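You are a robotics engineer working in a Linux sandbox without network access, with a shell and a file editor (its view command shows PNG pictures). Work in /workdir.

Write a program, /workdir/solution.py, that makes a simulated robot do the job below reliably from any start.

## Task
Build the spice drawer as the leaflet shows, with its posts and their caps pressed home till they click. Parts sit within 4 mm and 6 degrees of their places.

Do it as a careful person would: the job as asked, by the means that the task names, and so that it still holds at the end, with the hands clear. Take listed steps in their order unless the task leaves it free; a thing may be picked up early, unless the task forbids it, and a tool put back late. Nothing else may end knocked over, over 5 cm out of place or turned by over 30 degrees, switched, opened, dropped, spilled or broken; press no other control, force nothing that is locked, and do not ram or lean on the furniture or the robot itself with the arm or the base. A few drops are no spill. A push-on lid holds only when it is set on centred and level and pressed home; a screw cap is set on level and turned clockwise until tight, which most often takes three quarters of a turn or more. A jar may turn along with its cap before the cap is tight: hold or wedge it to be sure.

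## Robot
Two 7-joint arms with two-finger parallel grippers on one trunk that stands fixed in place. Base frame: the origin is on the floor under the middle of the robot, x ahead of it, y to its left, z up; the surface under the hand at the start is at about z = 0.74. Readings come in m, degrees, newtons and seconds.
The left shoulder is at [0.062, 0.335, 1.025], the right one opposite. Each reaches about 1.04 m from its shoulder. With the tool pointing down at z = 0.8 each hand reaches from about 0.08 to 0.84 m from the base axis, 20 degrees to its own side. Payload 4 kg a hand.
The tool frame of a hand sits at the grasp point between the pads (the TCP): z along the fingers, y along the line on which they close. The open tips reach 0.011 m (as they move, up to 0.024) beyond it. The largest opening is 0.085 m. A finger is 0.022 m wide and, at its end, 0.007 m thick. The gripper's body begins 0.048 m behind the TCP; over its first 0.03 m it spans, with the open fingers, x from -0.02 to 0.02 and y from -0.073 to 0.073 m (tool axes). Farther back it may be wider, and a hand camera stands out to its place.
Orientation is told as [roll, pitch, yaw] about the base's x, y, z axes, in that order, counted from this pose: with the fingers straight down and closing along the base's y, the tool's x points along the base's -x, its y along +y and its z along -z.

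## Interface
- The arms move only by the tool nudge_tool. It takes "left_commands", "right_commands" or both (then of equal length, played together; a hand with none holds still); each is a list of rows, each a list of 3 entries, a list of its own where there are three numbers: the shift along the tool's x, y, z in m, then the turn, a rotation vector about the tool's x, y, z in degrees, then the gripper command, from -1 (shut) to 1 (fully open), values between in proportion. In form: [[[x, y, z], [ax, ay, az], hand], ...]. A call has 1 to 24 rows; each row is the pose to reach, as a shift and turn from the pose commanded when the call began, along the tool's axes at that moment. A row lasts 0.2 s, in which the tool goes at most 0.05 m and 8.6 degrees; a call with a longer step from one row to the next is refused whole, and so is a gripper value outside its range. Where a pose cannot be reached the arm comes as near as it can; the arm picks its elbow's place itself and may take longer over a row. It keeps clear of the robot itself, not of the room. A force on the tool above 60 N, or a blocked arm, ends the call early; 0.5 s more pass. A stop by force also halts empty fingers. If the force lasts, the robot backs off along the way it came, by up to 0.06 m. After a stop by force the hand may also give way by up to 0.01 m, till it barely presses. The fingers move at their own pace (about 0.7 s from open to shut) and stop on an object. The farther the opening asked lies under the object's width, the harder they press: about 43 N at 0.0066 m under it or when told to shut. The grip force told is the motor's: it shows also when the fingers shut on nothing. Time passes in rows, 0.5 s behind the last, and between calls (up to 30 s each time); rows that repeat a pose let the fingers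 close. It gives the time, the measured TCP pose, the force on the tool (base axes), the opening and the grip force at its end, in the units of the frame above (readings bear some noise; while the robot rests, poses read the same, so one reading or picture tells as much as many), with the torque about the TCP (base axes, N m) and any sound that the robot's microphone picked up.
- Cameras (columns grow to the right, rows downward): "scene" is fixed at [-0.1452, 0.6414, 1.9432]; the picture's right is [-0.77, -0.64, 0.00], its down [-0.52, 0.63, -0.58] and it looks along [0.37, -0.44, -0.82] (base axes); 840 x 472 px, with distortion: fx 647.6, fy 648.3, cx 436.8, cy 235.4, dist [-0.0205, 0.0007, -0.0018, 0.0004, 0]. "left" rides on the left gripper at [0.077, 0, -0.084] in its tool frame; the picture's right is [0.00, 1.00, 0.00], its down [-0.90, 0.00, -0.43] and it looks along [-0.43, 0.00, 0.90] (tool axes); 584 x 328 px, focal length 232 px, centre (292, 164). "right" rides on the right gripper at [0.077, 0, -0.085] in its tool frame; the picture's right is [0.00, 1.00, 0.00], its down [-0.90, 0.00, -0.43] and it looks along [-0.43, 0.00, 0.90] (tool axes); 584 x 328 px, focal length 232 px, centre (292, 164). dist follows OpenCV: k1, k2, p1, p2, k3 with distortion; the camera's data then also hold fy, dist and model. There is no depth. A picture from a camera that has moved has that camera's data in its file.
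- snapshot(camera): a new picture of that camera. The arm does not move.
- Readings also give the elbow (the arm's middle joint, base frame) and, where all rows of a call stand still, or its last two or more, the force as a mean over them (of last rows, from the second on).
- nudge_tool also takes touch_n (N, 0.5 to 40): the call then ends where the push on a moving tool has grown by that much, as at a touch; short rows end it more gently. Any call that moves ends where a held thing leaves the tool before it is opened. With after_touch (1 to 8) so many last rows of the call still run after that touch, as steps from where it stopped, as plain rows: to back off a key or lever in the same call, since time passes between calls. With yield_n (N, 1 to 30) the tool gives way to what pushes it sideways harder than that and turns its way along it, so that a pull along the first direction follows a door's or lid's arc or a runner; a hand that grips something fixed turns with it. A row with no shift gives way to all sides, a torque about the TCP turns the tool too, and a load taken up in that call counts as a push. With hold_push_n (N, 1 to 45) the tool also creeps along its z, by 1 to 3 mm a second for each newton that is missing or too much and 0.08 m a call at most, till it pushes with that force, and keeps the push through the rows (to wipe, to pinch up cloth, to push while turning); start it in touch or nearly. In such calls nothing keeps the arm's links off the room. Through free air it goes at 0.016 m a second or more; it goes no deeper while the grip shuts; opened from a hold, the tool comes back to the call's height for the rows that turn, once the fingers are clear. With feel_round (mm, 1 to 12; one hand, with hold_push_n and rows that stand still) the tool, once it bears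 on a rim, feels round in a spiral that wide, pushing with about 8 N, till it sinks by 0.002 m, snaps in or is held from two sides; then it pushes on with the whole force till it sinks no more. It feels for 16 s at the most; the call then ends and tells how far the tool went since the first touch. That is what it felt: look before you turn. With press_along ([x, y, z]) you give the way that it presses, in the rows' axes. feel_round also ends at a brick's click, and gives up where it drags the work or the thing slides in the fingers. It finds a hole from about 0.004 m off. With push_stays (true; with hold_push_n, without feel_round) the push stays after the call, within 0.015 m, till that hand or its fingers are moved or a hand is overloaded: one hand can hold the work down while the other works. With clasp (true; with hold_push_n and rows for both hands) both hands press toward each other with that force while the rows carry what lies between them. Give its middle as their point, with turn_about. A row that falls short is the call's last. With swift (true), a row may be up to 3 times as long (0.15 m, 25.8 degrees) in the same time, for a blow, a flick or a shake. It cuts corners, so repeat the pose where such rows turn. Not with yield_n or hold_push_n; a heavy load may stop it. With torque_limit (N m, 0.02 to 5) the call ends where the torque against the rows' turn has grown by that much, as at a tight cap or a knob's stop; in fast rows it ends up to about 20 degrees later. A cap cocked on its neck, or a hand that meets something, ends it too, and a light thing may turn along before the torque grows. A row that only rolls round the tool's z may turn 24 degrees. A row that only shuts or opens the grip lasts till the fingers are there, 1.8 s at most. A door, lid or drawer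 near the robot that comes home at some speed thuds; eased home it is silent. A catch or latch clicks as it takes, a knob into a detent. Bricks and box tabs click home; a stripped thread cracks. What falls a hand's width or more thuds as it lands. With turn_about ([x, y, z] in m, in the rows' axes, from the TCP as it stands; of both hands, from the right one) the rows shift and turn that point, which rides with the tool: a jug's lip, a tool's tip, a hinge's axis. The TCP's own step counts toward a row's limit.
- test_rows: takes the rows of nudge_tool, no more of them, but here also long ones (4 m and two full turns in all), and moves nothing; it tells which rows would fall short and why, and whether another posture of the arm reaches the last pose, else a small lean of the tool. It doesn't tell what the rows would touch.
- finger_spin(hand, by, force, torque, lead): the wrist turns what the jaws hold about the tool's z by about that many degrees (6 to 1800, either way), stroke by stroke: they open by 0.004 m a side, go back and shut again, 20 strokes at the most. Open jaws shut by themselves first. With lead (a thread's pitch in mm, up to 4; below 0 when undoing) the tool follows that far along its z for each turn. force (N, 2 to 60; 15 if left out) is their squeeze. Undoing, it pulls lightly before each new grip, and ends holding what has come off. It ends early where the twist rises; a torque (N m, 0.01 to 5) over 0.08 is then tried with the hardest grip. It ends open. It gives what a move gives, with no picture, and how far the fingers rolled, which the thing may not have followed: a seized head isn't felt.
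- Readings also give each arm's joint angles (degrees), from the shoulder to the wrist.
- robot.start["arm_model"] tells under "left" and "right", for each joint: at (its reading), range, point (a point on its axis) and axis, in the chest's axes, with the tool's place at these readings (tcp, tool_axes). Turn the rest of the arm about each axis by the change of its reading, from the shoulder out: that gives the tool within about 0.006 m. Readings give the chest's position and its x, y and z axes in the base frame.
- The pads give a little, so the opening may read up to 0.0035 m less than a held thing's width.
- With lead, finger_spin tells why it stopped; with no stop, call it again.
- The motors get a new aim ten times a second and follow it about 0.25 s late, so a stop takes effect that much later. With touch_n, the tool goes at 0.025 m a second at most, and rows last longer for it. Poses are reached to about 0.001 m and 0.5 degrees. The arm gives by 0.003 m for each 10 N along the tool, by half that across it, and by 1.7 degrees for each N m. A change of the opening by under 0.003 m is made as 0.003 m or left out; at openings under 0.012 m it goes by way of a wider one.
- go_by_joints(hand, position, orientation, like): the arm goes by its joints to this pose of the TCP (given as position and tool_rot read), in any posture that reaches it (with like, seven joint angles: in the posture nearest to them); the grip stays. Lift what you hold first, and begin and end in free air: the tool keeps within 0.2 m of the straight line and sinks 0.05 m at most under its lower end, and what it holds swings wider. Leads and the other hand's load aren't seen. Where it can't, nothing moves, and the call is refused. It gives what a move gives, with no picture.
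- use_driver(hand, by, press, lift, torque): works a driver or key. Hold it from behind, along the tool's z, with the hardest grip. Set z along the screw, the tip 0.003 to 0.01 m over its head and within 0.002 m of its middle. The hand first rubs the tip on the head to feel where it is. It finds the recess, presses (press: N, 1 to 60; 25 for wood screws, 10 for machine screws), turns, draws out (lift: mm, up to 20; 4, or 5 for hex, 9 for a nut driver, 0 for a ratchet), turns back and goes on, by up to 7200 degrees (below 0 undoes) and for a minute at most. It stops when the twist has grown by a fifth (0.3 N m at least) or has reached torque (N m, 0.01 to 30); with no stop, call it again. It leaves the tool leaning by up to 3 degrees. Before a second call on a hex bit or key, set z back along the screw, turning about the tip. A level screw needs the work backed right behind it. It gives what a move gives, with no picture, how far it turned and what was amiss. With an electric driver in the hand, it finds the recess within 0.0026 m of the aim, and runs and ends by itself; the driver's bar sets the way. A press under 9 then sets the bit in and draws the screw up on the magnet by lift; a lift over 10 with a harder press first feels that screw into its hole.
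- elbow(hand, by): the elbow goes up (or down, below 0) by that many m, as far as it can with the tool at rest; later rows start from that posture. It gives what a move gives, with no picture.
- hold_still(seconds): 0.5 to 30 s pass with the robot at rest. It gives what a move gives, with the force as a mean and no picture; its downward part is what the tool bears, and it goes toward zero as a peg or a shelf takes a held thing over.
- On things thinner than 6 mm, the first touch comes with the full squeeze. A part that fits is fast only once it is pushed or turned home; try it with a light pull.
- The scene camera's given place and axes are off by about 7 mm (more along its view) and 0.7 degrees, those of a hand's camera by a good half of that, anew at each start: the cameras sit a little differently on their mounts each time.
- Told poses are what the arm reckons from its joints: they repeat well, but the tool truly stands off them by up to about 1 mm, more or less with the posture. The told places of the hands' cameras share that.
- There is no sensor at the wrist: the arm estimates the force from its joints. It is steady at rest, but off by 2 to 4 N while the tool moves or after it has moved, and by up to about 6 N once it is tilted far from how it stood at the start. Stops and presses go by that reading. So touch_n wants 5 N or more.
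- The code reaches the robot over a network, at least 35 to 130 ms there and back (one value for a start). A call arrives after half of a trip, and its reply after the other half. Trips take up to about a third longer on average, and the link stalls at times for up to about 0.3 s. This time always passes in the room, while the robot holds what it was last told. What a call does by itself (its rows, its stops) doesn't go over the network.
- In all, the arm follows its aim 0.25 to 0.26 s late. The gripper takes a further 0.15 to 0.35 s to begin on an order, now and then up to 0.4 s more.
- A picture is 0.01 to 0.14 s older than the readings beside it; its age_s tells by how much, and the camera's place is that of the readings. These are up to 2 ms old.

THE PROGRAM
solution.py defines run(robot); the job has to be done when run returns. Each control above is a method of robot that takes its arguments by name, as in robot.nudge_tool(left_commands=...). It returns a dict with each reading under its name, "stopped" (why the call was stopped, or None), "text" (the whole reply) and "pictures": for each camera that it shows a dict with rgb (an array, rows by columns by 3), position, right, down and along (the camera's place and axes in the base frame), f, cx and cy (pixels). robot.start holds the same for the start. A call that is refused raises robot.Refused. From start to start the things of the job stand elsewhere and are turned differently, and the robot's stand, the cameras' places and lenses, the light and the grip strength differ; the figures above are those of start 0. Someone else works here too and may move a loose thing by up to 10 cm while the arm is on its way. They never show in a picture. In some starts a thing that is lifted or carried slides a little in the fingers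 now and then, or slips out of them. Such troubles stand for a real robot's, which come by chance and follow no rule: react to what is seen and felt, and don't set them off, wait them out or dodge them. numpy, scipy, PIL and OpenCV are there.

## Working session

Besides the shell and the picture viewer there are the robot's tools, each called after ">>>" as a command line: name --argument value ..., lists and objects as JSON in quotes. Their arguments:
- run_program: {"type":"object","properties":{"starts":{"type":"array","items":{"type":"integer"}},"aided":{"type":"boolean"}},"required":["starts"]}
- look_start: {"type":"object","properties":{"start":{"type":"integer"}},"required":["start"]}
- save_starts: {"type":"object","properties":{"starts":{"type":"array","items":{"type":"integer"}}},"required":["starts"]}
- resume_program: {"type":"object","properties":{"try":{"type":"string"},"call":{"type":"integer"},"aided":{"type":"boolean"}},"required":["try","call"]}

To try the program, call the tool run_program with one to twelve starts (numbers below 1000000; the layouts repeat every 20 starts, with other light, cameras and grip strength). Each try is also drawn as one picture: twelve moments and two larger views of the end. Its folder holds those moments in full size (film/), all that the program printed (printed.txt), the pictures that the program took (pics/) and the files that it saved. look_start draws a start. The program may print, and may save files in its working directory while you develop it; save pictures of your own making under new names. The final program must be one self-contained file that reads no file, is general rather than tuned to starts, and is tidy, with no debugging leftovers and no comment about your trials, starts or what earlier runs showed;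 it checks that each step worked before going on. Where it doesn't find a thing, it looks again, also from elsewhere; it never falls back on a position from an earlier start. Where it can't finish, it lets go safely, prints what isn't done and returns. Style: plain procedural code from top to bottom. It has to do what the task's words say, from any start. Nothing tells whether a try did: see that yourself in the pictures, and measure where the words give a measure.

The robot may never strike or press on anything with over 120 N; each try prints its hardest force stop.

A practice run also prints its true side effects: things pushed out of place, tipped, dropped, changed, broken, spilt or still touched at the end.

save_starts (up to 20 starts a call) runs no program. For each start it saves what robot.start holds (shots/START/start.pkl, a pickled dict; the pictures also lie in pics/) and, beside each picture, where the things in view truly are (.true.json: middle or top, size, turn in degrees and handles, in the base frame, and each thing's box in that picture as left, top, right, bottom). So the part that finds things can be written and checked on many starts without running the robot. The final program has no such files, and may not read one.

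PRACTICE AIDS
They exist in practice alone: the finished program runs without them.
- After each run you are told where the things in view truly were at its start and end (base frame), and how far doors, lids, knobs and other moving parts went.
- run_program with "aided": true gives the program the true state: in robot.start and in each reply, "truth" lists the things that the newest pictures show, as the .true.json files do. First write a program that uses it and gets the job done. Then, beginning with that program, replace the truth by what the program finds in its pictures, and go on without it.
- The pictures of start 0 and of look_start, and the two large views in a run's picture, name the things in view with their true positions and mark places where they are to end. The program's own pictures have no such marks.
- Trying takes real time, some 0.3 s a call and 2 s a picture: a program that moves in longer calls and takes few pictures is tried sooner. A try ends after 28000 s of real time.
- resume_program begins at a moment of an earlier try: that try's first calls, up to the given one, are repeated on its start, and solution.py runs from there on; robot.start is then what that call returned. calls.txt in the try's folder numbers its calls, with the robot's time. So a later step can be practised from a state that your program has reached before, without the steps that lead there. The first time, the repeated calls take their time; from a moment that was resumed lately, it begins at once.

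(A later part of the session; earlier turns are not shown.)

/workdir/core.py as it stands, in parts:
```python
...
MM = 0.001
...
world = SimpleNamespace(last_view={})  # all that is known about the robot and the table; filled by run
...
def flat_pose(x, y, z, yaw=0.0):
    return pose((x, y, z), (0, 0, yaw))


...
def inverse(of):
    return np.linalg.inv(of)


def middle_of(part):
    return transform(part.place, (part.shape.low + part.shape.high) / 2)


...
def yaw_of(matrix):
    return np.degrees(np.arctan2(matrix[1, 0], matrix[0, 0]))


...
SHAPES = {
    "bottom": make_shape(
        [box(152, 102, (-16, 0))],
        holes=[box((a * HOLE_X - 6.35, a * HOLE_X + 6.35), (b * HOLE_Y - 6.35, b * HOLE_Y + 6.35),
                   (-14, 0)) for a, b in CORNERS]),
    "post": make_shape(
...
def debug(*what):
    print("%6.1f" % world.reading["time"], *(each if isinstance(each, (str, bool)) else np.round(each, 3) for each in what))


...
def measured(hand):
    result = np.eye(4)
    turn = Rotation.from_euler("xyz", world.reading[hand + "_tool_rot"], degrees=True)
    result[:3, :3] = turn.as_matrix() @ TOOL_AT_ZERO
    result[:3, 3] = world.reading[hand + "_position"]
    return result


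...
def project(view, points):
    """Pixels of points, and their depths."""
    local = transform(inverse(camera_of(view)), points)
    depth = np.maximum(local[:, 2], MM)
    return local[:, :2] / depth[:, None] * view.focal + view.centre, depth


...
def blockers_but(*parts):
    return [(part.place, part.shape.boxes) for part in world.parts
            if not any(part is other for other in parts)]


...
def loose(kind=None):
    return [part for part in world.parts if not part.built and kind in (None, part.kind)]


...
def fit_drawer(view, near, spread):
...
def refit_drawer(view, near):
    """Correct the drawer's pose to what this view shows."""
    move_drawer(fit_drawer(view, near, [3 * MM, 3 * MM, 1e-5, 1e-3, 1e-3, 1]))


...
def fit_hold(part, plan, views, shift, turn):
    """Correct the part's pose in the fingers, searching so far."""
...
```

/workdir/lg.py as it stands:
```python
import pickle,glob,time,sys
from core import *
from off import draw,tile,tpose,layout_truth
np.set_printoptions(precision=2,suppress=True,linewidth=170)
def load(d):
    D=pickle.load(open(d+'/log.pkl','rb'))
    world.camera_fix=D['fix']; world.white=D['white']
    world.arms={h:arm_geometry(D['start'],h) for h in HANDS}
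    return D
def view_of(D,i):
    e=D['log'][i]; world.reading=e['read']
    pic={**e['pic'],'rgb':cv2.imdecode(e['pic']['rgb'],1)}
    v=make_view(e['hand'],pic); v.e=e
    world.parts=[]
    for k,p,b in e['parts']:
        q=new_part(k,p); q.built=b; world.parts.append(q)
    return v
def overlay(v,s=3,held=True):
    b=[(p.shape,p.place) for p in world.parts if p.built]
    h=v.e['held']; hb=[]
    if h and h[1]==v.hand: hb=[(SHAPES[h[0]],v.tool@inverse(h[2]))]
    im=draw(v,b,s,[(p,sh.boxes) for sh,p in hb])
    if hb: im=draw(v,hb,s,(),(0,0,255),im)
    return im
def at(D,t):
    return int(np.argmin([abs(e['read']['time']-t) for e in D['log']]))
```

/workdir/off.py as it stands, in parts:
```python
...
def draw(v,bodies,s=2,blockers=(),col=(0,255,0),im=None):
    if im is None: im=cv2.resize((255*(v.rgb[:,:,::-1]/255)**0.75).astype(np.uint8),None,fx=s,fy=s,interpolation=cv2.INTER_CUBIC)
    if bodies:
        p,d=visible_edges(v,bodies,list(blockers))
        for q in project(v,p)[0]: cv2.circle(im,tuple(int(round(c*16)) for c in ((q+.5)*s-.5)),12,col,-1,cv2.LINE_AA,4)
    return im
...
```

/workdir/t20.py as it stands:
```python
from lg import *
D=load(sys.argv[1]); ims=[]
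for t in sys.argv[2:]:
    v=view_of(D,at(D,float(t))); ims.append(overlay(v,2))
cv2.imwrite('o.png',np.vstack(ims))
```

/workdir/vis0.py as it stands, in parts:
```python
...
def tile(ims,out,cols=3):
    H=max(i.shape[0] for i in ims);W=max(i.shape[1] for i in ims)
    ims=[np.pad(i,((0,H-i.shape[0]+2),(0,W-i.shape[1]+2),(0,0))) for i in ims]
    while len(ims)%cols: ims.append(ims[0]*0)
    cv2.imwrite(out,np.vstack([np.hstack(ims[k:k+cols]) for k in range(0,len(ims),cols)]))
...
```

View /workdir/runs/013_start60/film.png

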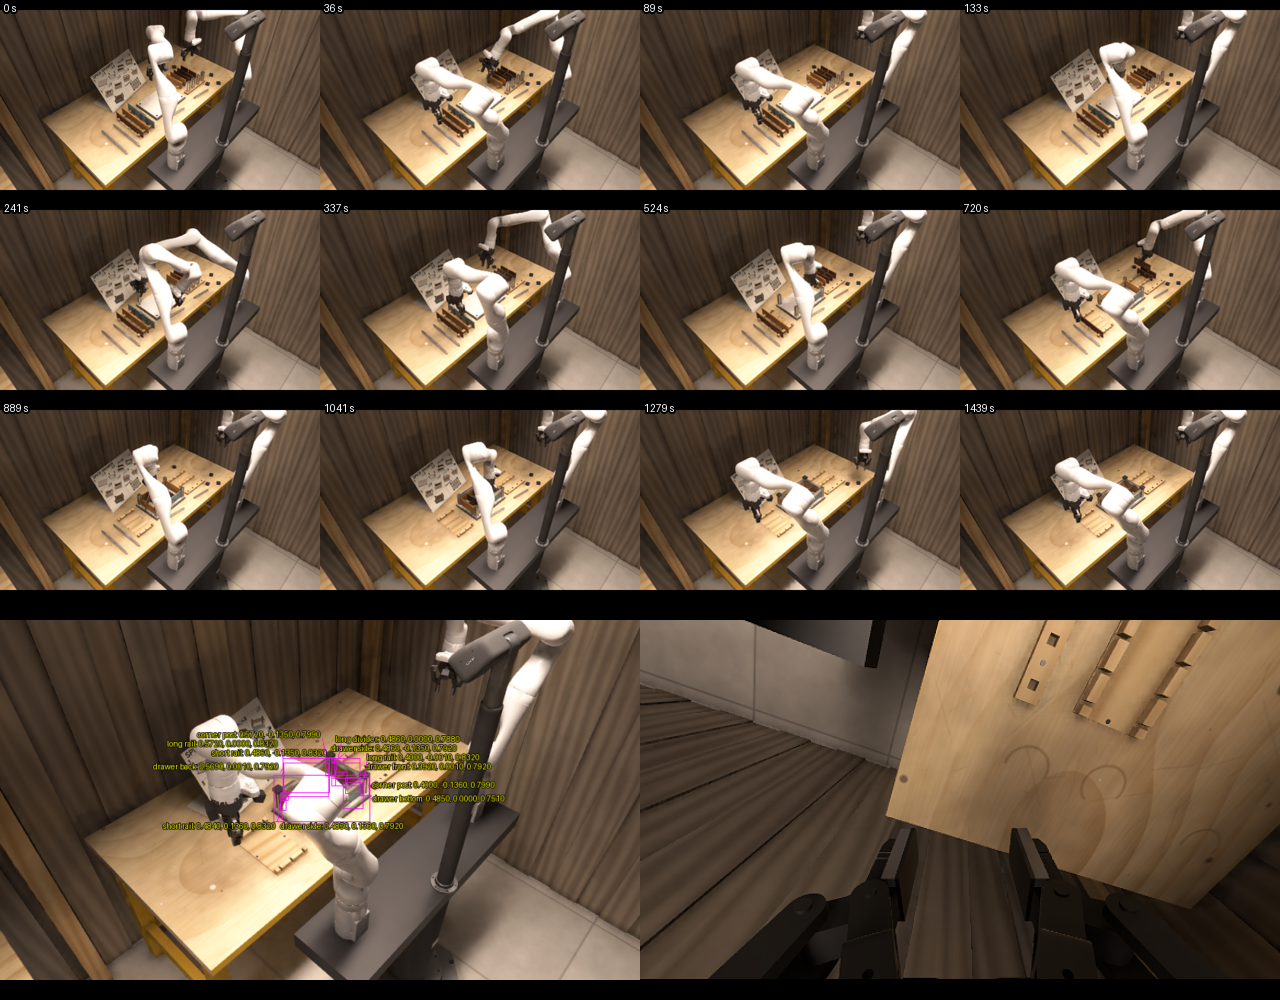

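```bash
cd /workdir; cat > summ.py <<'EOF'
import sys,re
for d in sys.argv[1:]:
    print('==',d); cur=None
    def flush():
        if cur: print(cur['head'],'| tries',cur['line']//3,'looks',cur['hold']//2,'minshare %.2f'%cur['ms'],'maxfix %.1f/%.1f'%(cur['mx'],cur['mp']),cur['press'],cur['placed'],*cur['x'])
    for l in open(d+'/debug.txt'):
        w=l.split()
        if 'BUILD' in l:
            flush(); m=re.match(r'\s*([\d.]+) BUILD ([a-z ]+) (left|right) ([\d.]+)',l)
            cur=dict(head='%4.0f %-13s %s %s'%(float(m[1]),m[2],m[3][0],m[4]),line=0,hold=0,ms=1,mx=0,mp=0,press='',placed='',x=[])
        elif 'TROUBLE' in l or '!!' in l or 'park' in l or 'Error' in l or 'site' in l or 'NOTE' in l:
            (cur['x'].append('\n      '+l.strip()[:170]) if cur else print(l.strip()[:170]))
        elif not cur or len(w)<2: continue
        elif w[1]=='line': cur['line']+=1
        elif w[1]=='hold':
            cur['hold']+=1; n=[float(x) for x in re.findall(r'-?\d+\.?\d*',l)]
            cur['ms']=min(cur['ms'],n[1]); cur['mx']=max(cur['mx'],abs(n[3]),abs(n[5])); cur['mp']=max(cur['mp'],abs(n[7]))
        elif w[1]=='press':
            n=[float(x) for x in re.findall(r'-?\d+\.?\d*',l)]; cur['press']='F%.0f'%n[6]
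        elif w[1]=='placed':
            n=[float(x) for x in re.findall(r'-?\d+\.?\d*',l)]; cur['placed']='placed %.2f [%.1f %.1f %.1f]'%(n[1],*n[3:6])
    flush()
EOF
python3 summ.py runs/013_start6*
```

```text
== runs/013_start60
171.3 site [0. 0. 0.] -90.022
 171 post          r 0.062 | tries 1 looks 2 minshare 0.65 maxfix 0.9/0.4 F22 placed 0.65 [-0.3 0.0 -2.1]
 267 post          r 0.065 | tries 1 looks 2 minshare 0.62 maxfix 0.6/0.1 F28 placed 0.69 [0.4 -0.0 -2.2]
 339 post          r 0.068 | tries 1 looks 2 minshare 0.63 maxfix 0.4/0.1 F18 placed 0.65 [-0.1 0.1 0.4]
 396 post          l 0.065 | tries 1 looks 2 minshare 0.67 maxfix 0.8/0.2 F19 placed 0.61 [-0.3 0.1 0.4]
 465 front         l 0.494 | tries 1 looks 4 minshare 0.76 maxfix 0.7/0.1  placed 0.75 [-0.1 0.6 0.2]
 524 back          l 0.501 | tries 1 looks 4 minshare 0.76 maxfix 0.6/0.2  placed 0.80 [-0.2 -0.6 0.2]
 579 side          l 0.442 | tries 1 looks 4 minshare 0.78 maxfix 0.6/0.2  placed 0.93 [0.7 -0.1 0.3]
 637 side          r 0.042 | tries 1 looks 4 minshare 0.66 maxfix 0.6/0.4  placed 0.86 [0.1 0.2 -0.0]
 704 short divider r 0.443 | tries 1 looks 5 minshare 0.72 maxfix 1.9/0.2  placed 0.80 [-1.2 1.3 -0.8]
 750 short divider r 0.449 | tries 1 looks 5 minshare 0.76 maxfix 1.5/0.1  placed 0.79 [-0.1 0.7 -0.6]
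 803 short divider r 0.06 | tries 1 looks 5 minshare 0.71 maxfix 0.9/0.4  placed 0.79 [1.8 0.7 -0.2]
 851 long divider  l 0.575 | tries 1 looks 6 minshare 0.68 maxfix 0.5/0.3  placed 0.86 [0.2 0.7 0.5]
 926 long rail     l 0.371 | tries 1 looks 4 minshare 0.64 maxfix 1.2/0.3  placed 0.72 [-0.5 -0.6 0.2]
 982 long rail     l 0.495 | tries 1 looks 4 minshare 0.65 maxfix 1.0/0.2  placed 0.69 [1.0 0.7 0.1]
1038 short rail    l 0.267 | tries 1 looks 4 minshare 0.61 maxfix 0.8/0.1  placed 0.74 [-0.7 -0.1 -0.0]
1090 short rail    r 1.469 | tries 1 looks 4 minshare 0.65 maxfix 0.6/0.2  placed 0.75 [0.2 -0.0 -0.4]
1152 cap           r 0.482 | tries 2 looks 3 minshare 0.64 maxfix 1.9/2.8 F24 placed 0.84 [-0.3 0.1 -0.6]
1208 cap           r 0.5 | tries 1 looks 2 minshare 0.68 maxfix 1.9/1.4 F19 placed 0.83 [0.4 -0.6 -0.9]
1270 cap           r 0.539 | tries 4 looks 5 minshare 0.65 maxfix 0.9/2.3 F24 placed 0.82 [0.0 -0.3 -0.5]
1347 cap           r 0.918 | tries 1 looks 2 minshare 0.72 maxfix 0.7/3.3 F18 placed 0.93 [-0.1 0.4 0.6]
== runs/013_start61
160.0 site [0. 0. 0.] -114.727
 160 post          l 0.134 | tries 1 looks 2 minshare 0.67 maxfix 0.9/0.1 F15 placed 0.71 [-0.1 -0.1 0.3]
 263 post          l 0.131 | tries 1 looks 2 minshare 0.59 maxfix 1.1/0.5 F23 placed 0.66 [0.1 -1.1 3.0]
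 321 post          r 0.128 | tries 1 looks 4 minshare 0.45 maxfix 9.1/0.5 F14 placed 0.71 [-0.8 0.6 -2.0]
 388 post          l 0.13 | tries 1 looks 2 minshare 0.68 maxfix 0.9/0.7 F18 placed 0.71 [-0.0 0.1 0.2]
 462 front         l 0.436 | tries 0 looks 0 minshare 1.00 maxfix 0.0/0.0   
      !! 279 484.2 stopped in row 6 (left hand): the held thing left the tool; the commanded pose is now the measured one [] 
      484.2 TROUBLE the fingers do not hold the part
 488 front         l 0.437 | tries 1 looks 4 minshare 0.77 maxfix 0.6/0.1  placed 0.77 [-1.1 0.3 -0.0]
 544 back          l 0.567 | tries 1 looks 4 minshare 0.78 maxfix 1.2/0.1  placed 0.81 [-0.0 0.3 0.1]
 606 side          l 0.919 | tries 2 looks 8 minshare 0.84 maxfix 5.2/0.3  placed 0.94 [-5.1 -0.2 -0.1] 
      679.5 TROUBLE the side does not sit in its place
 689 side          l 0.041 | tries 3 looks 12 minshare 0.75 maxfix 6.7/0.2  placed 0.89 [2.7 -0.2 0.0]
 771 side          r 0.394 | tries 1 looks 4 minshare 0.79 maxfix 1.6/0.2  placed 0.93 [0.9 0.4 -0.1]
 838 short divider r 0.51 | tries 4 looks 18 minshare 0.63 maxfix 3.8/0.3  placed 0.86 [-0.3 0.2 -0.6]
 928 short divider r 0.51 | tries 1 looks 5 minshare 0.72 maxfix 2.0/0.2  placed 0.81 [-0.2 0.4 -0.9]
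 978 short divider r 0.11 | tries 2 looks 10 minshare 0.72 maxfix 3.2/0.5  placed 0.86 [0.2 0.6 -0.5]
1043 long divider  l 0.508 | tries 2 looks 10 minshare 0.73 maxfix 1.8/0.7  placed 0.81 [0.4 -1.1 0.1]
1131 long rail     l 0.334 | tries 2 looks 8 minshare 0.57 maxfix 7.2/0.5  placed 0.79 [-1.3 -0.3 -0.6]
1196 long rail     l 0.25 | tries 12 looks 32 minshare 0.49 maxfix 11.8/0.8   
      1333.7 TROUBLE the long rail does not go in 
      raise RuntimeError("still holding") 
      RuntimeError: still holding
== runs/013_start62
155.3 site [0. 0. 0.] -86.268
 155 post          r 0.072 | tries 1 looks 2 minshare 0.69 maxfix 0.6/0.2 F20 placed 0.66 [-0.1 -0.0 -2.0]
 246 post          r 0.072 | tries 1 looks 2 minshare 0.65 maxfix 1.3/0.3 F15 placed 0.69 [-0.3 0.3 -0.1]
 307 post          r 0.073 | tries 1 looks 2 minshare 0.68 maxfix 0.9/0.3 F26 placed 0.62 [0.1 0.1 0.0]
 376 post          r 0.073 | tries 1 looks 2 minshare 0.66 maxfix 1.0/0.5 F23 placed 0.66 [0.3 0.2 0.2]
 440 front         l 0.485 | tries 1 looks 4 minshare 0.83 maxfix 1.7/0.3  placed 0.75 [-0.6 -0.4 -0.6]
 504 back          l 0.527 | tries 1 looks 4 minshare 0.74 maxfix 1.1/0.1  placed 0.77 [0.9 0.0 0.3]
 554 side          r 0.452 | tries 1 looks 4 minshare 0.76 maxfix 1.6/0.1  placed 0.83 [2.8 0.4 0.0]
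 618 side          r 0.052 | tries 1 looks 4 minshare 0.81 maxfix 1.5/0.1  placed 0.90 [0.1 0.2 0.4]
 663 short divider r 0.452 | tries 1 looks 5 minshare 0.71 maxfix 1.1/0.2  placed 0.82 [0.2 0.3 -0.5]
 713 short divider r 0.452 | tries 1 looks 5 minshare 0.72 maxfix 1.5/0.2  placed 0.80 [-0.0 0.2 0.1]
 758 short divider r 0.052 | tries 1 looks 5 minshare 0.70 maxfix 0.6/0.1  placed 0.82 [0.6 -0.1 0.1]
 805 long divider  l 0.566 | tries 1 looks 6 minshare 0.69 maxfix 0.7/0.2  placed 0.81 [0.9 -0.2 0.3]
 873 long rail     l 0.239 | tries 12 looks 34 minshare 0.41 maxfix 10.4/5.2   
      1002.3 TROUBLE the long rail does not go in 
      raise RuntimeError("still holding") 
      RuntimeError: still holding
```

```bash
cd /workdir; w(){ awk -v a=$2 -v b=$3 '$1+0>=a && $1+0<=b' runs/$1/debug.txt | grep -v "line \|confirm" | sed 's/doubt.*//' | cut -c1-130; }; w 013_start62 873 935; echo; w 013_start61 1196 1260
```

```text
 873.3 BUILD long rail left 0.239 [0.62 0.5 ] to [ 0.67 -0.04] heading -22.86 tilt 15.0 [ 5.06 -0.   28.3 ] 0.03 0.03
 890.6   gripped 14.0 [-0.32 -0.29  0.33] [-0.07  0.    0.28] [-0.3  1.4  0.8]
 898.8   watch 1.055 [ 0.47 -0.08  0.97]
 905.6   drawer left 0.719 531 [-0.23 -0.53  0.  ] [ 0.    0.   -0.06]
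 905.6   drawer right 0.694 1020 [1.13 0.34 0.76] [-0.01 -0.08  0.03]
 905.6   hold 0.774 53 [-0.19  0.   -1.29] [-0.03  0.51 -0.01] 
 905.6   hold 0.714 77 [-0.    0.14  0.27] [-0.05 -0.16  0.01] 
 907.9   drawer left 0.724 508 [0.17 0.14 0.  ] [0. 0. 0.]
 907.9   drawer right 0.71 1010 [1.01 0.12 0.73] [-0.01 -0.08  0.01]
 907.9   hold 0.709 55 [ 0.14 -0.01 -0.18] [-0.02  0.06 -0.01] 
 907.9   hold 0.579 76 [ 0.07  0.05 -0.24] [-0.01  0.1  -0.02] 
 911.8   sunk 0.343 [ 0.1 -0.1  0.9] [ 0.09 -0.29  0.03]
 911.8   drawer left 0.7 484 [-0.1  -0.14  0.  ] [ 0.    0.   -0.02]
 911.8   drawer right 0.7 989 [1.12 0.27 0.73] [-0.01 -0.08  0.04]
 911.8   hold 0.456 57 [ 6.04 -0.02  1.11] [-0.01  2.18  0.01] 
 911.8   hold 0.525 80 [0.4  0.29 0.59] [-0.04 -0.96  0.04] 
 911.8   level 19.5 0.343 7.035
 913.9   drawer left 0.737 501 [-0.23  0.04  0.  ] [0.   0.   0.02]
 913.9   drawer right 0.711 1016 [1.25 0.23 0.73] [-0.   -0.09  0.01]
 913.9   hold 0.732 56 [-6.43 -0.01 -1.91] [-0.03 -1.34 -0.01] 
 913.9   hold 0.714 77 [ 0.16  0.1  -0.04] [ 0.02 -0.04 -0.09] 
 915.2   drawer left 0.703 508 [ 0.35 -0.07  0.  ] [ 0.    0.   -0.02]
 915.2   drawer right 0.704 1011 [0.95 0.35 0.7 ] [-0.01 -0.09  0.03]
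 915.2   hold 0.648 54 [ 0.82  0.04 -0.64] [-0.02  0.32 -0.  ] 
 915.2   hold 0.608 74 [-0.18 -0.22 -0.04] [ 0.01  0.04 -0.02] 
 919.2   sunk 0.382 [ 0.8 -1.5  0.1] [ 0.2 -0.1 -0.1]
 919.2   drawer left 0.701 482 [-0.1   0.04  0.  ] [0. 0. 0.]
 919.2   drawer right 0.708 993 [1.11 0.22 0.76] [-0.01 -0.09  0.03]
 919.2   hold 0.466 58 [-0.98  0.01 10.38] [ 0.01 -0.98 -0.  ] 
 919.2   hold 0.671 85 [-1.89 -0.68  0.64] [ 0.13 -0.48 -0.09] 
 919.2   level 19.5 0.382 13.987
 921.4   drawer left 0.725 545 [0.13 0.03 0.  ] [0.   0.   0.03]
 921.4   drawer right 0.711 1011 [0.99 0.28 0.7 ] [-0.01 -0.09  0.  ]
 921.4   hold 0.679 56 [ 2.32 -0.02 -8.4 ] [ 0.    0.29 -0.01] 
 921.4   hold 0.679 78 [-0.24 -0.3   0.55] [ 0.03 -0.19 -0.01] 
 922.7   drawer left 0.698 506 [-0.12  0.22  0.  ] [-0.  0.  0.]
 922.7   drawer right 0.708 1010 [ 1.11 -0.03  0.7 ] [-0.01 -0.09  0.  ]
 922.7   hold 0.727 55 [-0.21 -0.01 -1.76] [-0.02  0.68 -0.01] 
 922.7   hold 0.714 77 [-0.27 -0.28  0.48] [-0.02 -0.18  0.01] 
 926.5   sunk 6.425 [-1.6  1.1  7.7] [ 0.24  0.02 -0.03]
 927.9   sunk 6.325 [-0.6 -0.6  1.1] [ 0.15 -0.25  0.06]
 927.9   drawer left 0.678 487 [-0.24 -0.1   0.  ] [-0.    0.   -0.01]
 927.9   drawer right 0.718 987 [1.36 0.09 0.72] [-0.01 -0.09  0.01]
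 927.9   hold 0.684 57 [ 0.17  0.01 -0.69] [-0.03  0.44  0.01] 
 927.9   hold 0.696 79 [0.1  0.2  0.32] [-0.03 -0.23 -0.01] 
 927.9   level 19.5 6.325 7.154
 929.8   drawer left 0.669 511 [0.27 0.03 0.  ] [0.   0.   0.01]
 929.8   drawer right 0.715 1011 [1.09 0.06 0.7 ] [-0.01 -0.08  0.  ]
 929.8   hold 0.673 55 [-0.04 -0.   -0.16] [-0.02  0.06 -0.01] 
 929.8   hold 0.701 77 [-0.12 -0.1   0.37] [-0.03 -0.16  0.01] 
 933.8   sunk -0.997 [-1.9  0.   1.1] [ 0.08 -0.29  0.12]
 933.8   drawer left 0.692 493 [0.01 0.09 0.  ] [ 0.    0.   -0.01]
 933.8   drawer right 0.703 994 [1.06 0.03 0.67] [-0.   -0.09  0.01]
 933.8   hold 0.632 57 [-0.19 -0.03  1.45] [-0.   -0.67 -0.01] 
 933.8   hold 0.734 79 [-0.04  0.1   0.03] [-0.02 -0.03  0.02] 
 933.8   level 19.5 -0.997 3.548

1196.3 BUILD long rail left 0.25 [0.65 0.43] to [0.47 0.07] heading 6.431 tilt 15.0 [-5.06  0.   28.3 ] 0.03 0.03
1217.4   gripped 14.0 [ 0.26 -0.47 -0.65] [ 0.31  0.2  -0.02] [-1.7 -0.6  1.7]
1227.6   watch 1.136 [ 0.6  -0.14  0.93]
1235.1   drawer left 0.768 539 [ 0.41 -0.59  0.  ] [ 0.   -0.    0.14]
1235.1   drawer right 0.743 1499 [-0.52  1.87  0.36] [ 0.01  0.01 -0.17]
1235.1   hold 0.866 112 [-0.63  0.04 -0.34] [-0.04  0.07  0.05] 
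1235.1   hold 0.822 135 [-0.04  0.04 -0.04] [-0.04  0.04  0.05] 
1236.8   drawer left 0.732 518 [ 0.16 -0.19  0.  ] [ 0.   -0.    0.01]
1236.8   drawer right 0.736 1475 [-0.63  2.01  0.41] [ 0.01  0.   -0.18]
1236.8   hold 0.838 111 [-0.22 -0.02  0.58] [-0.    0.04 -0.01] 
1236.8   hold 0.8 135 [ 0.04 -0.14  0.14] [ 0.03 -0.04 -0.06] 
1241.2   sunk 0.12 [-2.  -0.1 -1.7] [ 0.06 -0.25 -0.01]
1241.2   drawer left 0.754 504 [-0.12  0.46  0.  ] [ 0.   -0.    0.01]
1241.2   drawer right 0.743 1441 [-0.54  1.53  0.36] [ 0.02 -0.02 -0.18]
1241.2   hold 0.521 94 [-3.66 -0.11  9.96] [ 0.07 -0.28 -0.03] 
1241.2   hold 0.692 107 [ 0.19 -0.27  0.71] [0.09 0.39 0.01] 
1241.2   level 19.5 0.12 11.859
1243.5   drawer left 0.736 571 [ 0.18 -0.41  0.  ] [ 0. -0. -0.]
1243.5   drawer right 0.748 1474 [-0.79  1.98  0.42] [ 0.01  0.   -0.18]
1243.5   hold 0.848 112 [  3.79   0.09 -10.77] [-0.07 -0.07  0.06] 
1243.5   hold 0.797 133 [-0.01 -0.23  0.16] [-0.01  0.01  0.  ] 
1245.2   drawer left 0.721 538 [-0.28  0.06  0.  ] [ 0.   -0.    0.01]
1245.2   drawer right 0.742 1465 [-0.5   1.89  0.39] [ 0.01 -0.   -0.19]
1245.2   hold 0.82 111 [-0.32  0.02 -0.4 ] [-0.03  0.07  0.03] 
1245.2   hold 0.833 132 [ 0.02 -0.33  0.21] [ 0.03 -0.01 -0.04] 
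1249.5   sunk 0.428 [-2.1  0.1 -2.6] [ 0.09 -0.17 -0.01]
1249.5   drawer left 0.706 504 [0.03 0.01 0.  ] [ 0.   -0.    0.01]
1249.5   drawer right 0.747 1443 [-0.54  1.85  0.38] [ 0.01 -0.01 -0.2 ]
1249.5   hold 0.604 91 [-4.43  0.02 10.72] [ 0.04 -0.21 -0.02] 
1249.5   hold 0.632 114 [0.27 0.12 0.07] [0.01 0.15 0.04] 
1249.5   level 19.5 0.428 11.521
1251.8   drawer left 0.761 573 [-0.01  0.15 -0.  ] [ 0.   -0.   -0.04]
1251.8   drawer right 0.747 1472 [-0.41  1.77  0.42] [ 0.01 -0.   -0.18]
1251.8   hold 0.839 112 [  4.14  -0.02 -10.37] [-0.02 -0.11  0.02] 
1251.8   hold 0.774 133 [-0.02 -0.1   0.09] [-0.03  0.02  0.04] 
1253.7   drawer left 0.721 524 [0.27 0.04 0.  ] [ 0.   -0.   -0.01]
1253.7   drawer right 0.736 1476 [-0.71  1.72  0.33] [ 0.02 -0.   -0.17]
1253.7   hold 0.83 112 [ 0.81  0.12 -0.42] [-0.07  0.04  0.07] 
1253.7   hold 0.841 132 [ 0.03 -0.12  0.06] [-0.01  0.01  0.  ] 
1258.0   sunk -0.106 [-2.3  0.1 -0.3] [-0.06 -0.22 -0.15]
1258.0   drawer left 0.703 518 [-0.23  0.01  0.  ] [ 0.   -0.    0.01]
1258.0   drawer right 0.747 1449 [-0.57  1.66  0.38] [ 0.02 -0.01 -0.17]
1258.0   hold 0.549 82 [-3.34  0.   11.34] [0.04 0.31 0.  ] 
1258.0   hold 0.707 116 [-0.27  0.16 -0.04] [ 0.05 -0.09 -0.04] 
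1258.0   level 19.5 -0.106 12.741
```

```bash
cd /workdir; sed -i 's/^cv2.imwrite.*/tile(ims,"o.png",2)/; s/overlay(v,2)/overlay(v,3)[150:850,400:1350]/' t20.py; cat > t24.py <<'EOF'
from lg import *
D=load(sys.argv[1]); ims=[]
for t in sys.argv[2:]:
    for i,e in enumerate(D['log']):
        if abs(e['read']['time']-float(t))<0.06:
            v=view_of(D,i); b=[(p.shape,p.place) for p in world.parts if p.built]; h=e['held']; hb=[]
            if h: hb=[(SHAPES[h[0]],measured(h[1])@inverse(h[2]))]
            im=draw(v,b,3,[(p,sh.boxes) for sh,p in hb])
            if hb:
                im=draw(v,hb,3,[(p,s.boxes) for s,p in b],(0,0,255),im); c=project(v,hb[0][1][None,:3,3])[0][0]*3
            else: c=np.array([876,490])
            x=int(np.clip(c[0]-450,0,1752-900)); y=int(np.clip(c[1]-350,0,984-640)); ims.append(im[y:y+640,x:x+900])
tile(ims,'o.png',2)
EOF
awk '$1+0>=905 && $1+0<=935' runs/013_start62/debug.txt | grep level | head -3
```

```text
 911.8   level 19.5 0.343 7.035
 919.2   level 19.5 0.382 13.987
 927.9   level 19.5 6.325 7.154
```

```bash
cd /workdir; python3 t24.py runs/013_start61 1241.2 1236.8 && cp o.png o1.png; python3 t24.py runs/013_start62 911.8; python3 -c "
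import cv2,numpy as np
a=cv2.imread('o1.png');b=cv2.imread('o.png'); cv2.imwrite('o.png',np.vstack([a[:642],b]))"
```

```text
(no output)
```

View /workdir/o.png

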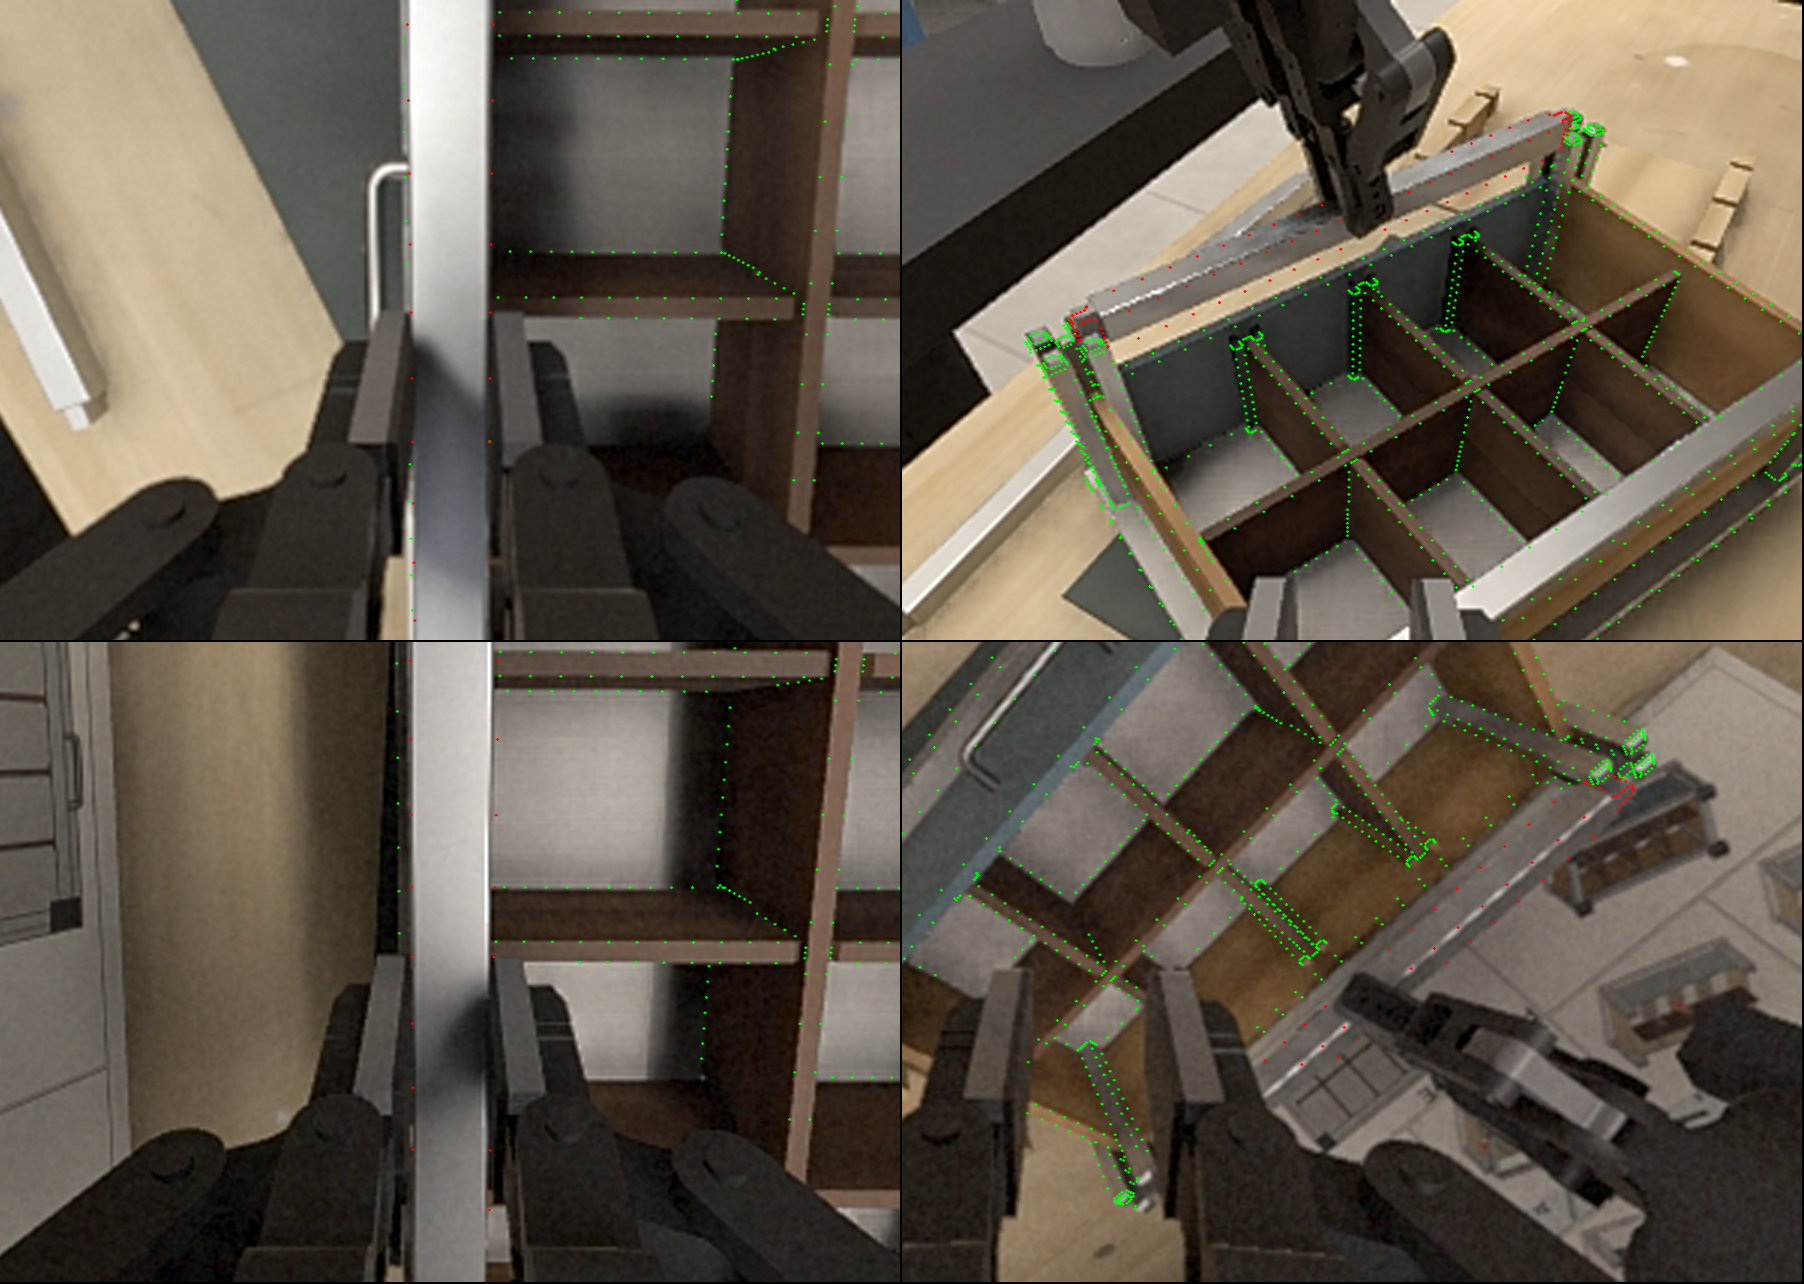

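```bash
cd /workdir; cat >> lg.py <<'EOF'
def pair(D,t):
    ii=[i for i,e in enumerate(D['log']) if abs(e['read']['time']-t)<0.06]
    return pair_at(D,ii[0])
def pair_at(D,i):
    side=view_of(D,i+1); own=view_of(D,i)
    k,h,g=own.e['held']; place=own.tool@inverse(g)
    part=min(loose(k),key=lambda p:np.linalg.norm(p.place[:3,3]-place[:3,3])); part.place=place
    plan=SimpleNamespace(hand=h,grasp=SimpleNamespace(tool=g.copy()))
    near=flat_pose(*place[:3,3],yaw_of(place))
    refit_drawer(own,near); side.told=inverse(fit_drawer(side,near,[3*MM,3*MM,MM,.1,.1,1]))@side.told
    return part,plan,own,side
EOF
cat > t25.py <<'EOF'
from lg import *
D=load('runs/013_start61'); ims=[]
for t in (1236.8,1241.2):
    part,plan,own,side=pair(D,t); P=part.place.copy()
    im=draw(side,[(part.shape,part.place)],6,blockers_but(part),(0,0,255))
    fit_hold(part,plan,[side],0,0); part.place=P
    fit_hold(part,plan,[side],10*MM,7)
    c=project(side,middle_of(part)[None])[0][0]*6
    ims.append(im[int(c[1]-330):int(c[1]+270),int(c[0]-700):int(c[0]+600)])
cv2.imwrite('o.png',np.vstack(ims))
EOF
python3 t25.py | sed 's/doubt.*//'
```

```text
1236.8   drawer left 0.732 518 [ 0.16 -0.19  0.  ] [ 0.   -0.    0.01]
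1236.8   drawer right 0.737 1475 [-0.63  2.    0.41] [ 0.01  0.   -0.18]
1236.8   hold 0.838 111 [-0.22 -0.02  0.58] [-0.    0.04 -0.01] 
1236.8   hold 0.838 111 [-0.22 -0.02  0.58] [-0.    0.04 -0.01] 
1241.2   drawer left 0.754 504 [-0.12  0.46  0.  ] [ 0.   -0.    0.01]
1241.2   drawer right 0.743 1441 [-0.55  1.52  0.36] [ 0.02 -0.02 -0.18]
1241.2   hold 0.727 99 [ 0.82 -0.11 -0.69] [ 0.01 -0.11 -0.01] 
1241.2   hold 0.521 94 [-3.66 -0.11  9.97] [ 0.07 -0.27 -0.03] 
```

View /workdir/o.png

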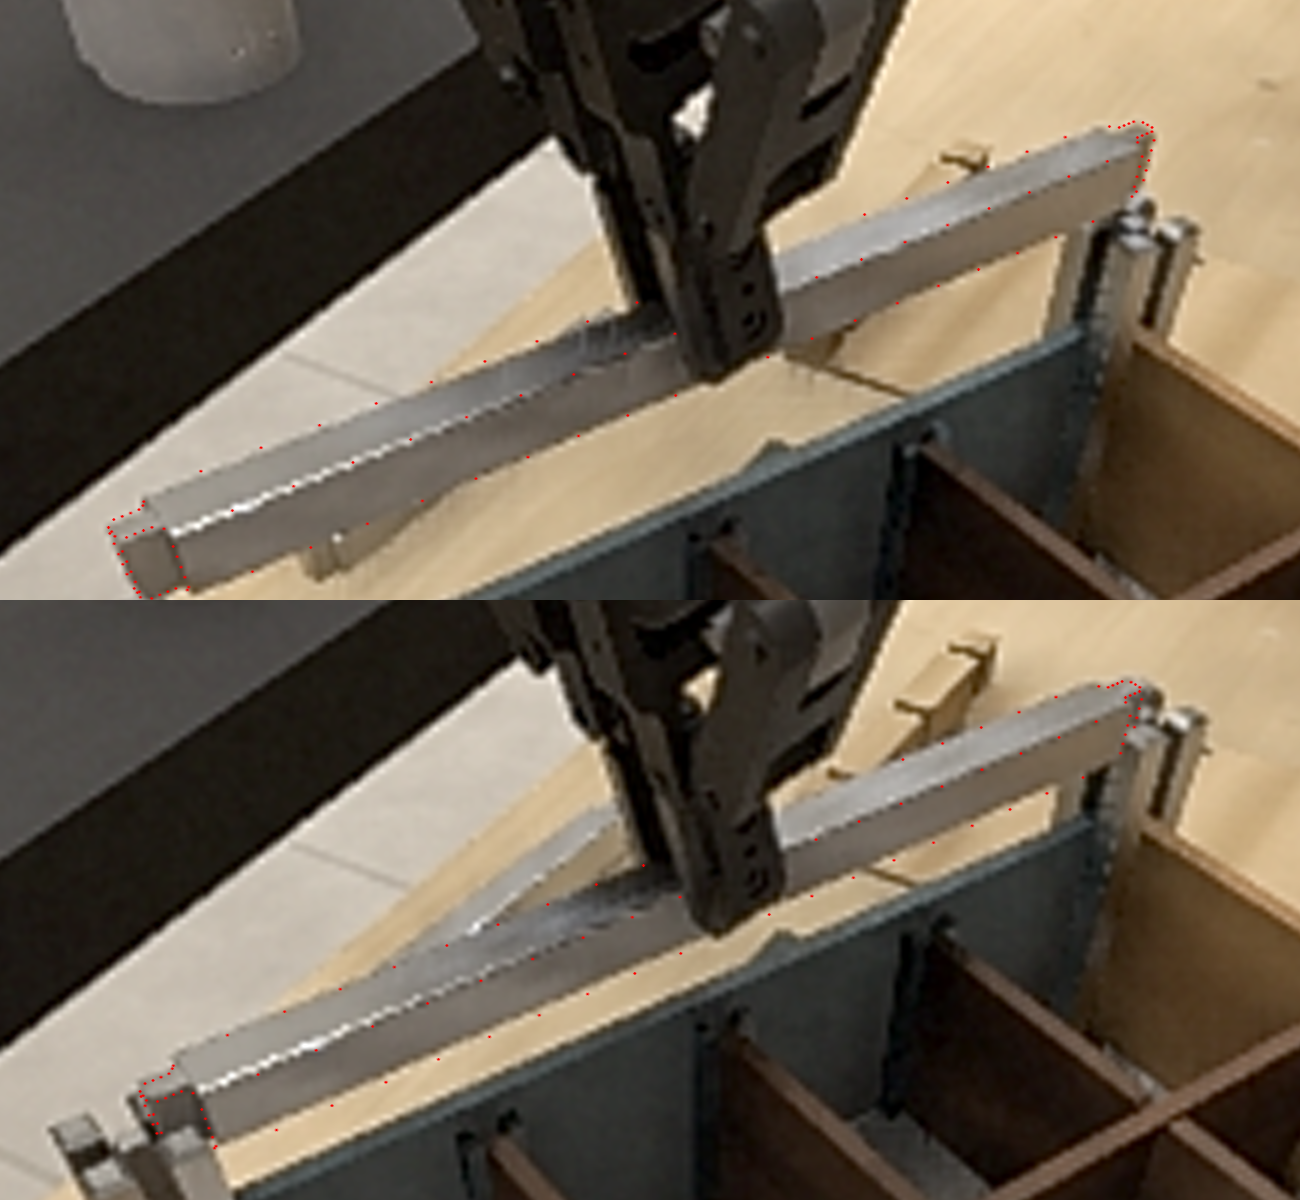

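```bash
cd /workdir; w(){ awk -v a=$2 -v b=$3 '$1+0>=a && $1+0<=b' runs/$1/debug.txt | grep -v "line \|drawer " | sed 's/doubt.*//' | cut -c1-130; }; w 013_start61 321 372 | grep -v press; w 013_start61 606 680;  w 013_start61 838 895; sed -n '/^27[5-9] /p;/^28[0-3] /p' runs/013_start61/replies.txt
```

```text
 321.2 BUILD post right 0.128 [ 0.46 -0.35] to [0.53 0.2 ] heading 89.542 tilt 15.0 [-1.75 -0.   81.96] 0.04 0.04
 335.6   confirm post 0.67 270 [-0.42 -0.1  -0.  ]
 337.7   confirm post 0.644 500 [ 0.01  0.14 -0.  ]
 346.9   gripped 23.9 [-0.43 -0.58  0.05] [-0.21 -0.3   0.04] [ 0.5  1.6 -0.2]
 356.1   watch 1.934 [0.35 0.37 0.9 ]
 361.5   hold 0.636 88 [ 0.39 -0.01 -0.08] [-0.02 -0.13  0.01] 
 361.5   hold 0.663 365 [-0.06  0.02  0.1 ] [-0.15  0.04  0.04] 
 366.7   hold 0.617 162 [-2.48 -0.12  9.14] [ 0.05 -0.35  0.01] 
 366.7   hold 0.452 427 [ 0.8   0.19 -3.55] [ 0.07 -0.01  0.07] 
 368.1   hold 0.69 142 [ 0.07  0.05 -5.36] [-0.07  0.16 -0.  ] 
 368.1   hold 0.65 412 [ 0.42 -0.04  0.25] [ 0.07 -0.17  0.01] 
 369.5   hold 0.697 145 [ 0.63 -0.03 -0.4 ] [0.   0.48 0.01] 
 369.5   hold 0.663 418 [ 0.   -0.05  0.3 ] [-0.01 -0.04  0.02] 
 606.1 BUILD side left 0.919 [ 0.59 -0.21] to [0.61 0.16] heading 0.01 tilt 15.0 [-35.94  -0.    68.27] 0.022 0.022
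 617.6   confirm side 0.892 74 [-0.34 -0.26 -0.  ]
 619.7   confirm side 0.914 128 [ 0.13 -0.04 -0.  ]
 629.1   gripped 6.0 [-0.68 -0.16 -0.01] [ 0.19 -0.   -0.33] [-2.  -0.1  0.1]
 636.7   watch 0.876 [ 0.43 -0.01  0.97]
 644.0   hold 0.873 79 [ 0.46 -0.12  0.25] [ 0.18 -0.08  0.05] 
 644.0   hold 0.848 112 [-0.04  0.32 -0.17] [ 0.17 -0.01  0.02] 
 645.7   hold 0.846 78 [-0.37 -0.03 -0.04] [0.07 0.01 0.05] 
 645.7   hold 0.845 103 [-0.03  0.14 -0.08] [0.08 0.   0.02] 
 650.3   sunk 0.054 [-1.1  0.8 -0.5] [ 0.28 -0.27 -0.04]
 650.3   hold 0.855 76 [ 0.02 -0.04  0.28] [ 0.09 -0.04  0.02] 
 650.3   hold 0.87 100 [-0.02  0.05 -0.02] [0.07 0.01 0.03] 
 650.3   level 85.5 0.054 1.141
 658.6   sunk 1.209 [-3.3  1.5  0.9] [ 0.12 -0.56 -0.01]
 658.6   hold 0.871 31 [ 5.19 -0.09  1.8 ] [ 0.07 -0.06  0.01] 
 658.6   hold 0.877 57 [ 0.08  0.04 -0.08] [ 0.04 -0.05  0.01] 
 658.6   level 0.0 1.209 6.309
 662.0   hold 0.899 79 [-5.22  0.13 -1.81] [-0.07  0.32  0.08] 
 662.0   hold 0.865 104 [-0.01  0.2  -0.14] [ 0.01 -0.01  0.  ] 
 663.5   hold 0.848 79 [-0.25 -0.12  0.19] [ 0.08 -0.01 -0.03] 
 663.5   hold 0.875 104 [ 0.16 -0.36  0.28] [ 0.02 -0.02 -0.04] 
 667.8   sunk -0.309 [-1.   1.2  0.5] [ 0.33 -0.19 -0.01]
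 667.8   hold 0.868 76 [0.21 0.01 0.25] [-0.   -0.04  0.01] 
 667.8   hold 0.851 101 [-0.07  0.21 -0.16] [ 0.03 -0.01 -0.02] 
 667.8   level 85.5 -0.309 0.571
 675.3   sunk 0.742 [-0.5  2.6  0.7] [ 0.19 -0.46 -0.06]
 675.3   hold 0.966 29 [ 0.03 -0.01  0.07] [ 0.03 -0.22  0.  ] 
 675.3   hold 0.963 54 [ 0.11  0.15 -0.12] [0.03 0.01 0.01] 
 675.3   level 0.0 0.742 0.56
 679.5   placed side 0.943 88 [-5.09 -0.25 -0.11] [ 0.   -0.   -0.01]
 679.5 TROUBLE the side does not sit in its place
 841.6   confirm short divider 0.764 110 [-0.07 -0.29 -0.  ]
 842.9   confirm short divider 0.787 183 [-0.03  0.15  0.  ]
 852.1   gripped 5.2 [ 0.37  0.42 -0.17] [0.17 0.3  0.13] [-0.8  1.7  0.4]
 858.9   watch 1.147 [0.65 0.34 0.94]
 865.7   hold 0.864 88 [-0.06  0.35  0.3 ] [-0.29 -0.19 -0.03] 
 865.7   hold 0.846 130 [-0.34  0.13 -0.  ] [-0.14  0.07 -0.19] 
 868.7   hold 0.815 92 [-0.02  0.19 -0.31] [-0.18  0.1  -0.02] 
 868.7   hold 0.785 130 [-0.21 -0.23 -0.14] [-0.14  0.06 -0.11] 
 872.9   sunk 0.138 [0.1 0.  0.4] [ 0.12 -0.06  0.06]
 872.9   hold 0.809 94 [0.33 0.12 0.34] [-0.12 -0.01 -0.01] 
 872.9   hold 0.832 131 [-0.24 -0.35 -0.27] [-0.08  0.04 -0.12] 
 872.9   level 59.5 0.138 0.914
 874.5   sunk 0.299 [-0.2  0.4  0.6] [ 0.   -0.14  0.2 ]
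 874.5   hold 0.796 93 [0.54 0.14 0.28] [-0.09 -0.07 -0.  ] 
 874.5   hold 0.794 136 [-0.28  0.01 -0.04] [-0.03  0.07 -0.1 ] 
 874.5   level 52.5 0.299 1.005
 879.1   sunk 0.732 [-1.5  0.2  4.7] [ 0.15 -0.36  0.21]
 879.1   hold 0.767 43 [3.11 0.07 1.35] [-0.05  0.3  -0.02] 
 879.1   hold 0.841 82 [ 0.19 -0.13 -0.32] [-0.13 -0.17 -0.01] 
 879.1   level 0.0 0.732 3.916
 881.8   hold 0.823 96 [-2.8   0.1  -0.59] [-0.02 -0.16 -0.  ] 
 881.8   hold 0.799 139 [-0.22  0.02 -0.04] [-0.02  0.03 -0.04] 
 883.0   hold 0.868 91 [-0.38  0.   -0.85] [ 0.01 -0.    0.  ] 
 883.0   hold 0.824 136 [-0.21 -0.01 -0.04] [-0.03  0.01 -0.03] 
 887.2   sunk -0.611 [-0.2 -1.4  1.6] [ 0.32 -0.16  0.1 ]
 887.2   hold 0.766 94 [0.45 0.04 0.56] [ 0.02 -0.1  -0.  ] 
 887.2   hold 0.757 140 [-0.17  0.05  0.02] [-0.08 -0.03  0.04] 
 887.2   level 59.5 -0.611 1.709
 888.7   sunk -0.297 [-0.8  0.4  0.3] [ 0.1  -0.07 -0.14]
 888.7   hold 0.831 89 [ 0.37 -0.04 -0.09] [-0.    0.21  0.01] 
 888.7   hold 0.819 138 [-0.34 -0.02 -0.05] [-0.07 -0.01  0.03] 
 888.7   level 52.5 -0.297 1.547
 893.3   sunk 0.944 [-1.4  0.8  2.3] [-0.04 -0.16 -0.04]
 893.3   hold 0.627 51 [3.8  0.04 1.61] [-0.05 -0.01 -0.01] 
 893.3   hold 0.74 96 [0.09 0.23 0.25] [-0.1  -0.16 -0.01] 
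 893.3   level 0.0 0.944 4.444
275 474.1 nudge left [0.5027, 0.5526, 0.9411] [-0.3, -0.6, -1.1] [0.0, -0.01, 0.03] 0.0224 0.0 
276 479.5 nudge left [0.5026, 0.5529, 0.8232] [-2.5, 0.6, 1.0] [0.03, -0.29, -0.06] 0.0224 0.1 
277 481.1 nudge left [0.5028, 0.5528, 0.8109] [-2.2, -0.2, 0.8] [0.05, -0.36, -0.1] 0.0221 0.0 
278 482.5 nudge left [0.5027, 0.5528, 0.811] [-2.3, -0.4, 3.3] [0.0, 0.01, -0.07] 0.006 45.5 
279 484.2 nudge left [0.5022, 0.5532, 0.9111] [-2.5, 0.1, -0.1] [0.07, -0.33, -0.05] 0.0 35.5 stopped in row 6 (left hand): the held thing left the tool; the commanded pose is now the measured one
280 485.6 nudge left [0.5025, 0.5532, 0.9108] [-2.2, -0.2, -0.5] [0.1, -0.29, 0.0] 0.04 0.1 
281 486.8 nudge left [0.5018, 0.553, 0.9704] [-0.9, -0.8, -1.1] [0.22, -0.25, -0.02] 0.04 0.0 
282 487.6 go_by right [0.3303, -0.5002, 1.0798] [1.0, 1.0, -0.3] [-0.08, 0.04, 0.04] 0.0403 0.1 
283 489.1 nudge left [0.5019, 0.5531, 0.9701] [-1.1, -0.9, -1.0] [0.21, -0.26, -0.03] 0.0221 0.0 
```

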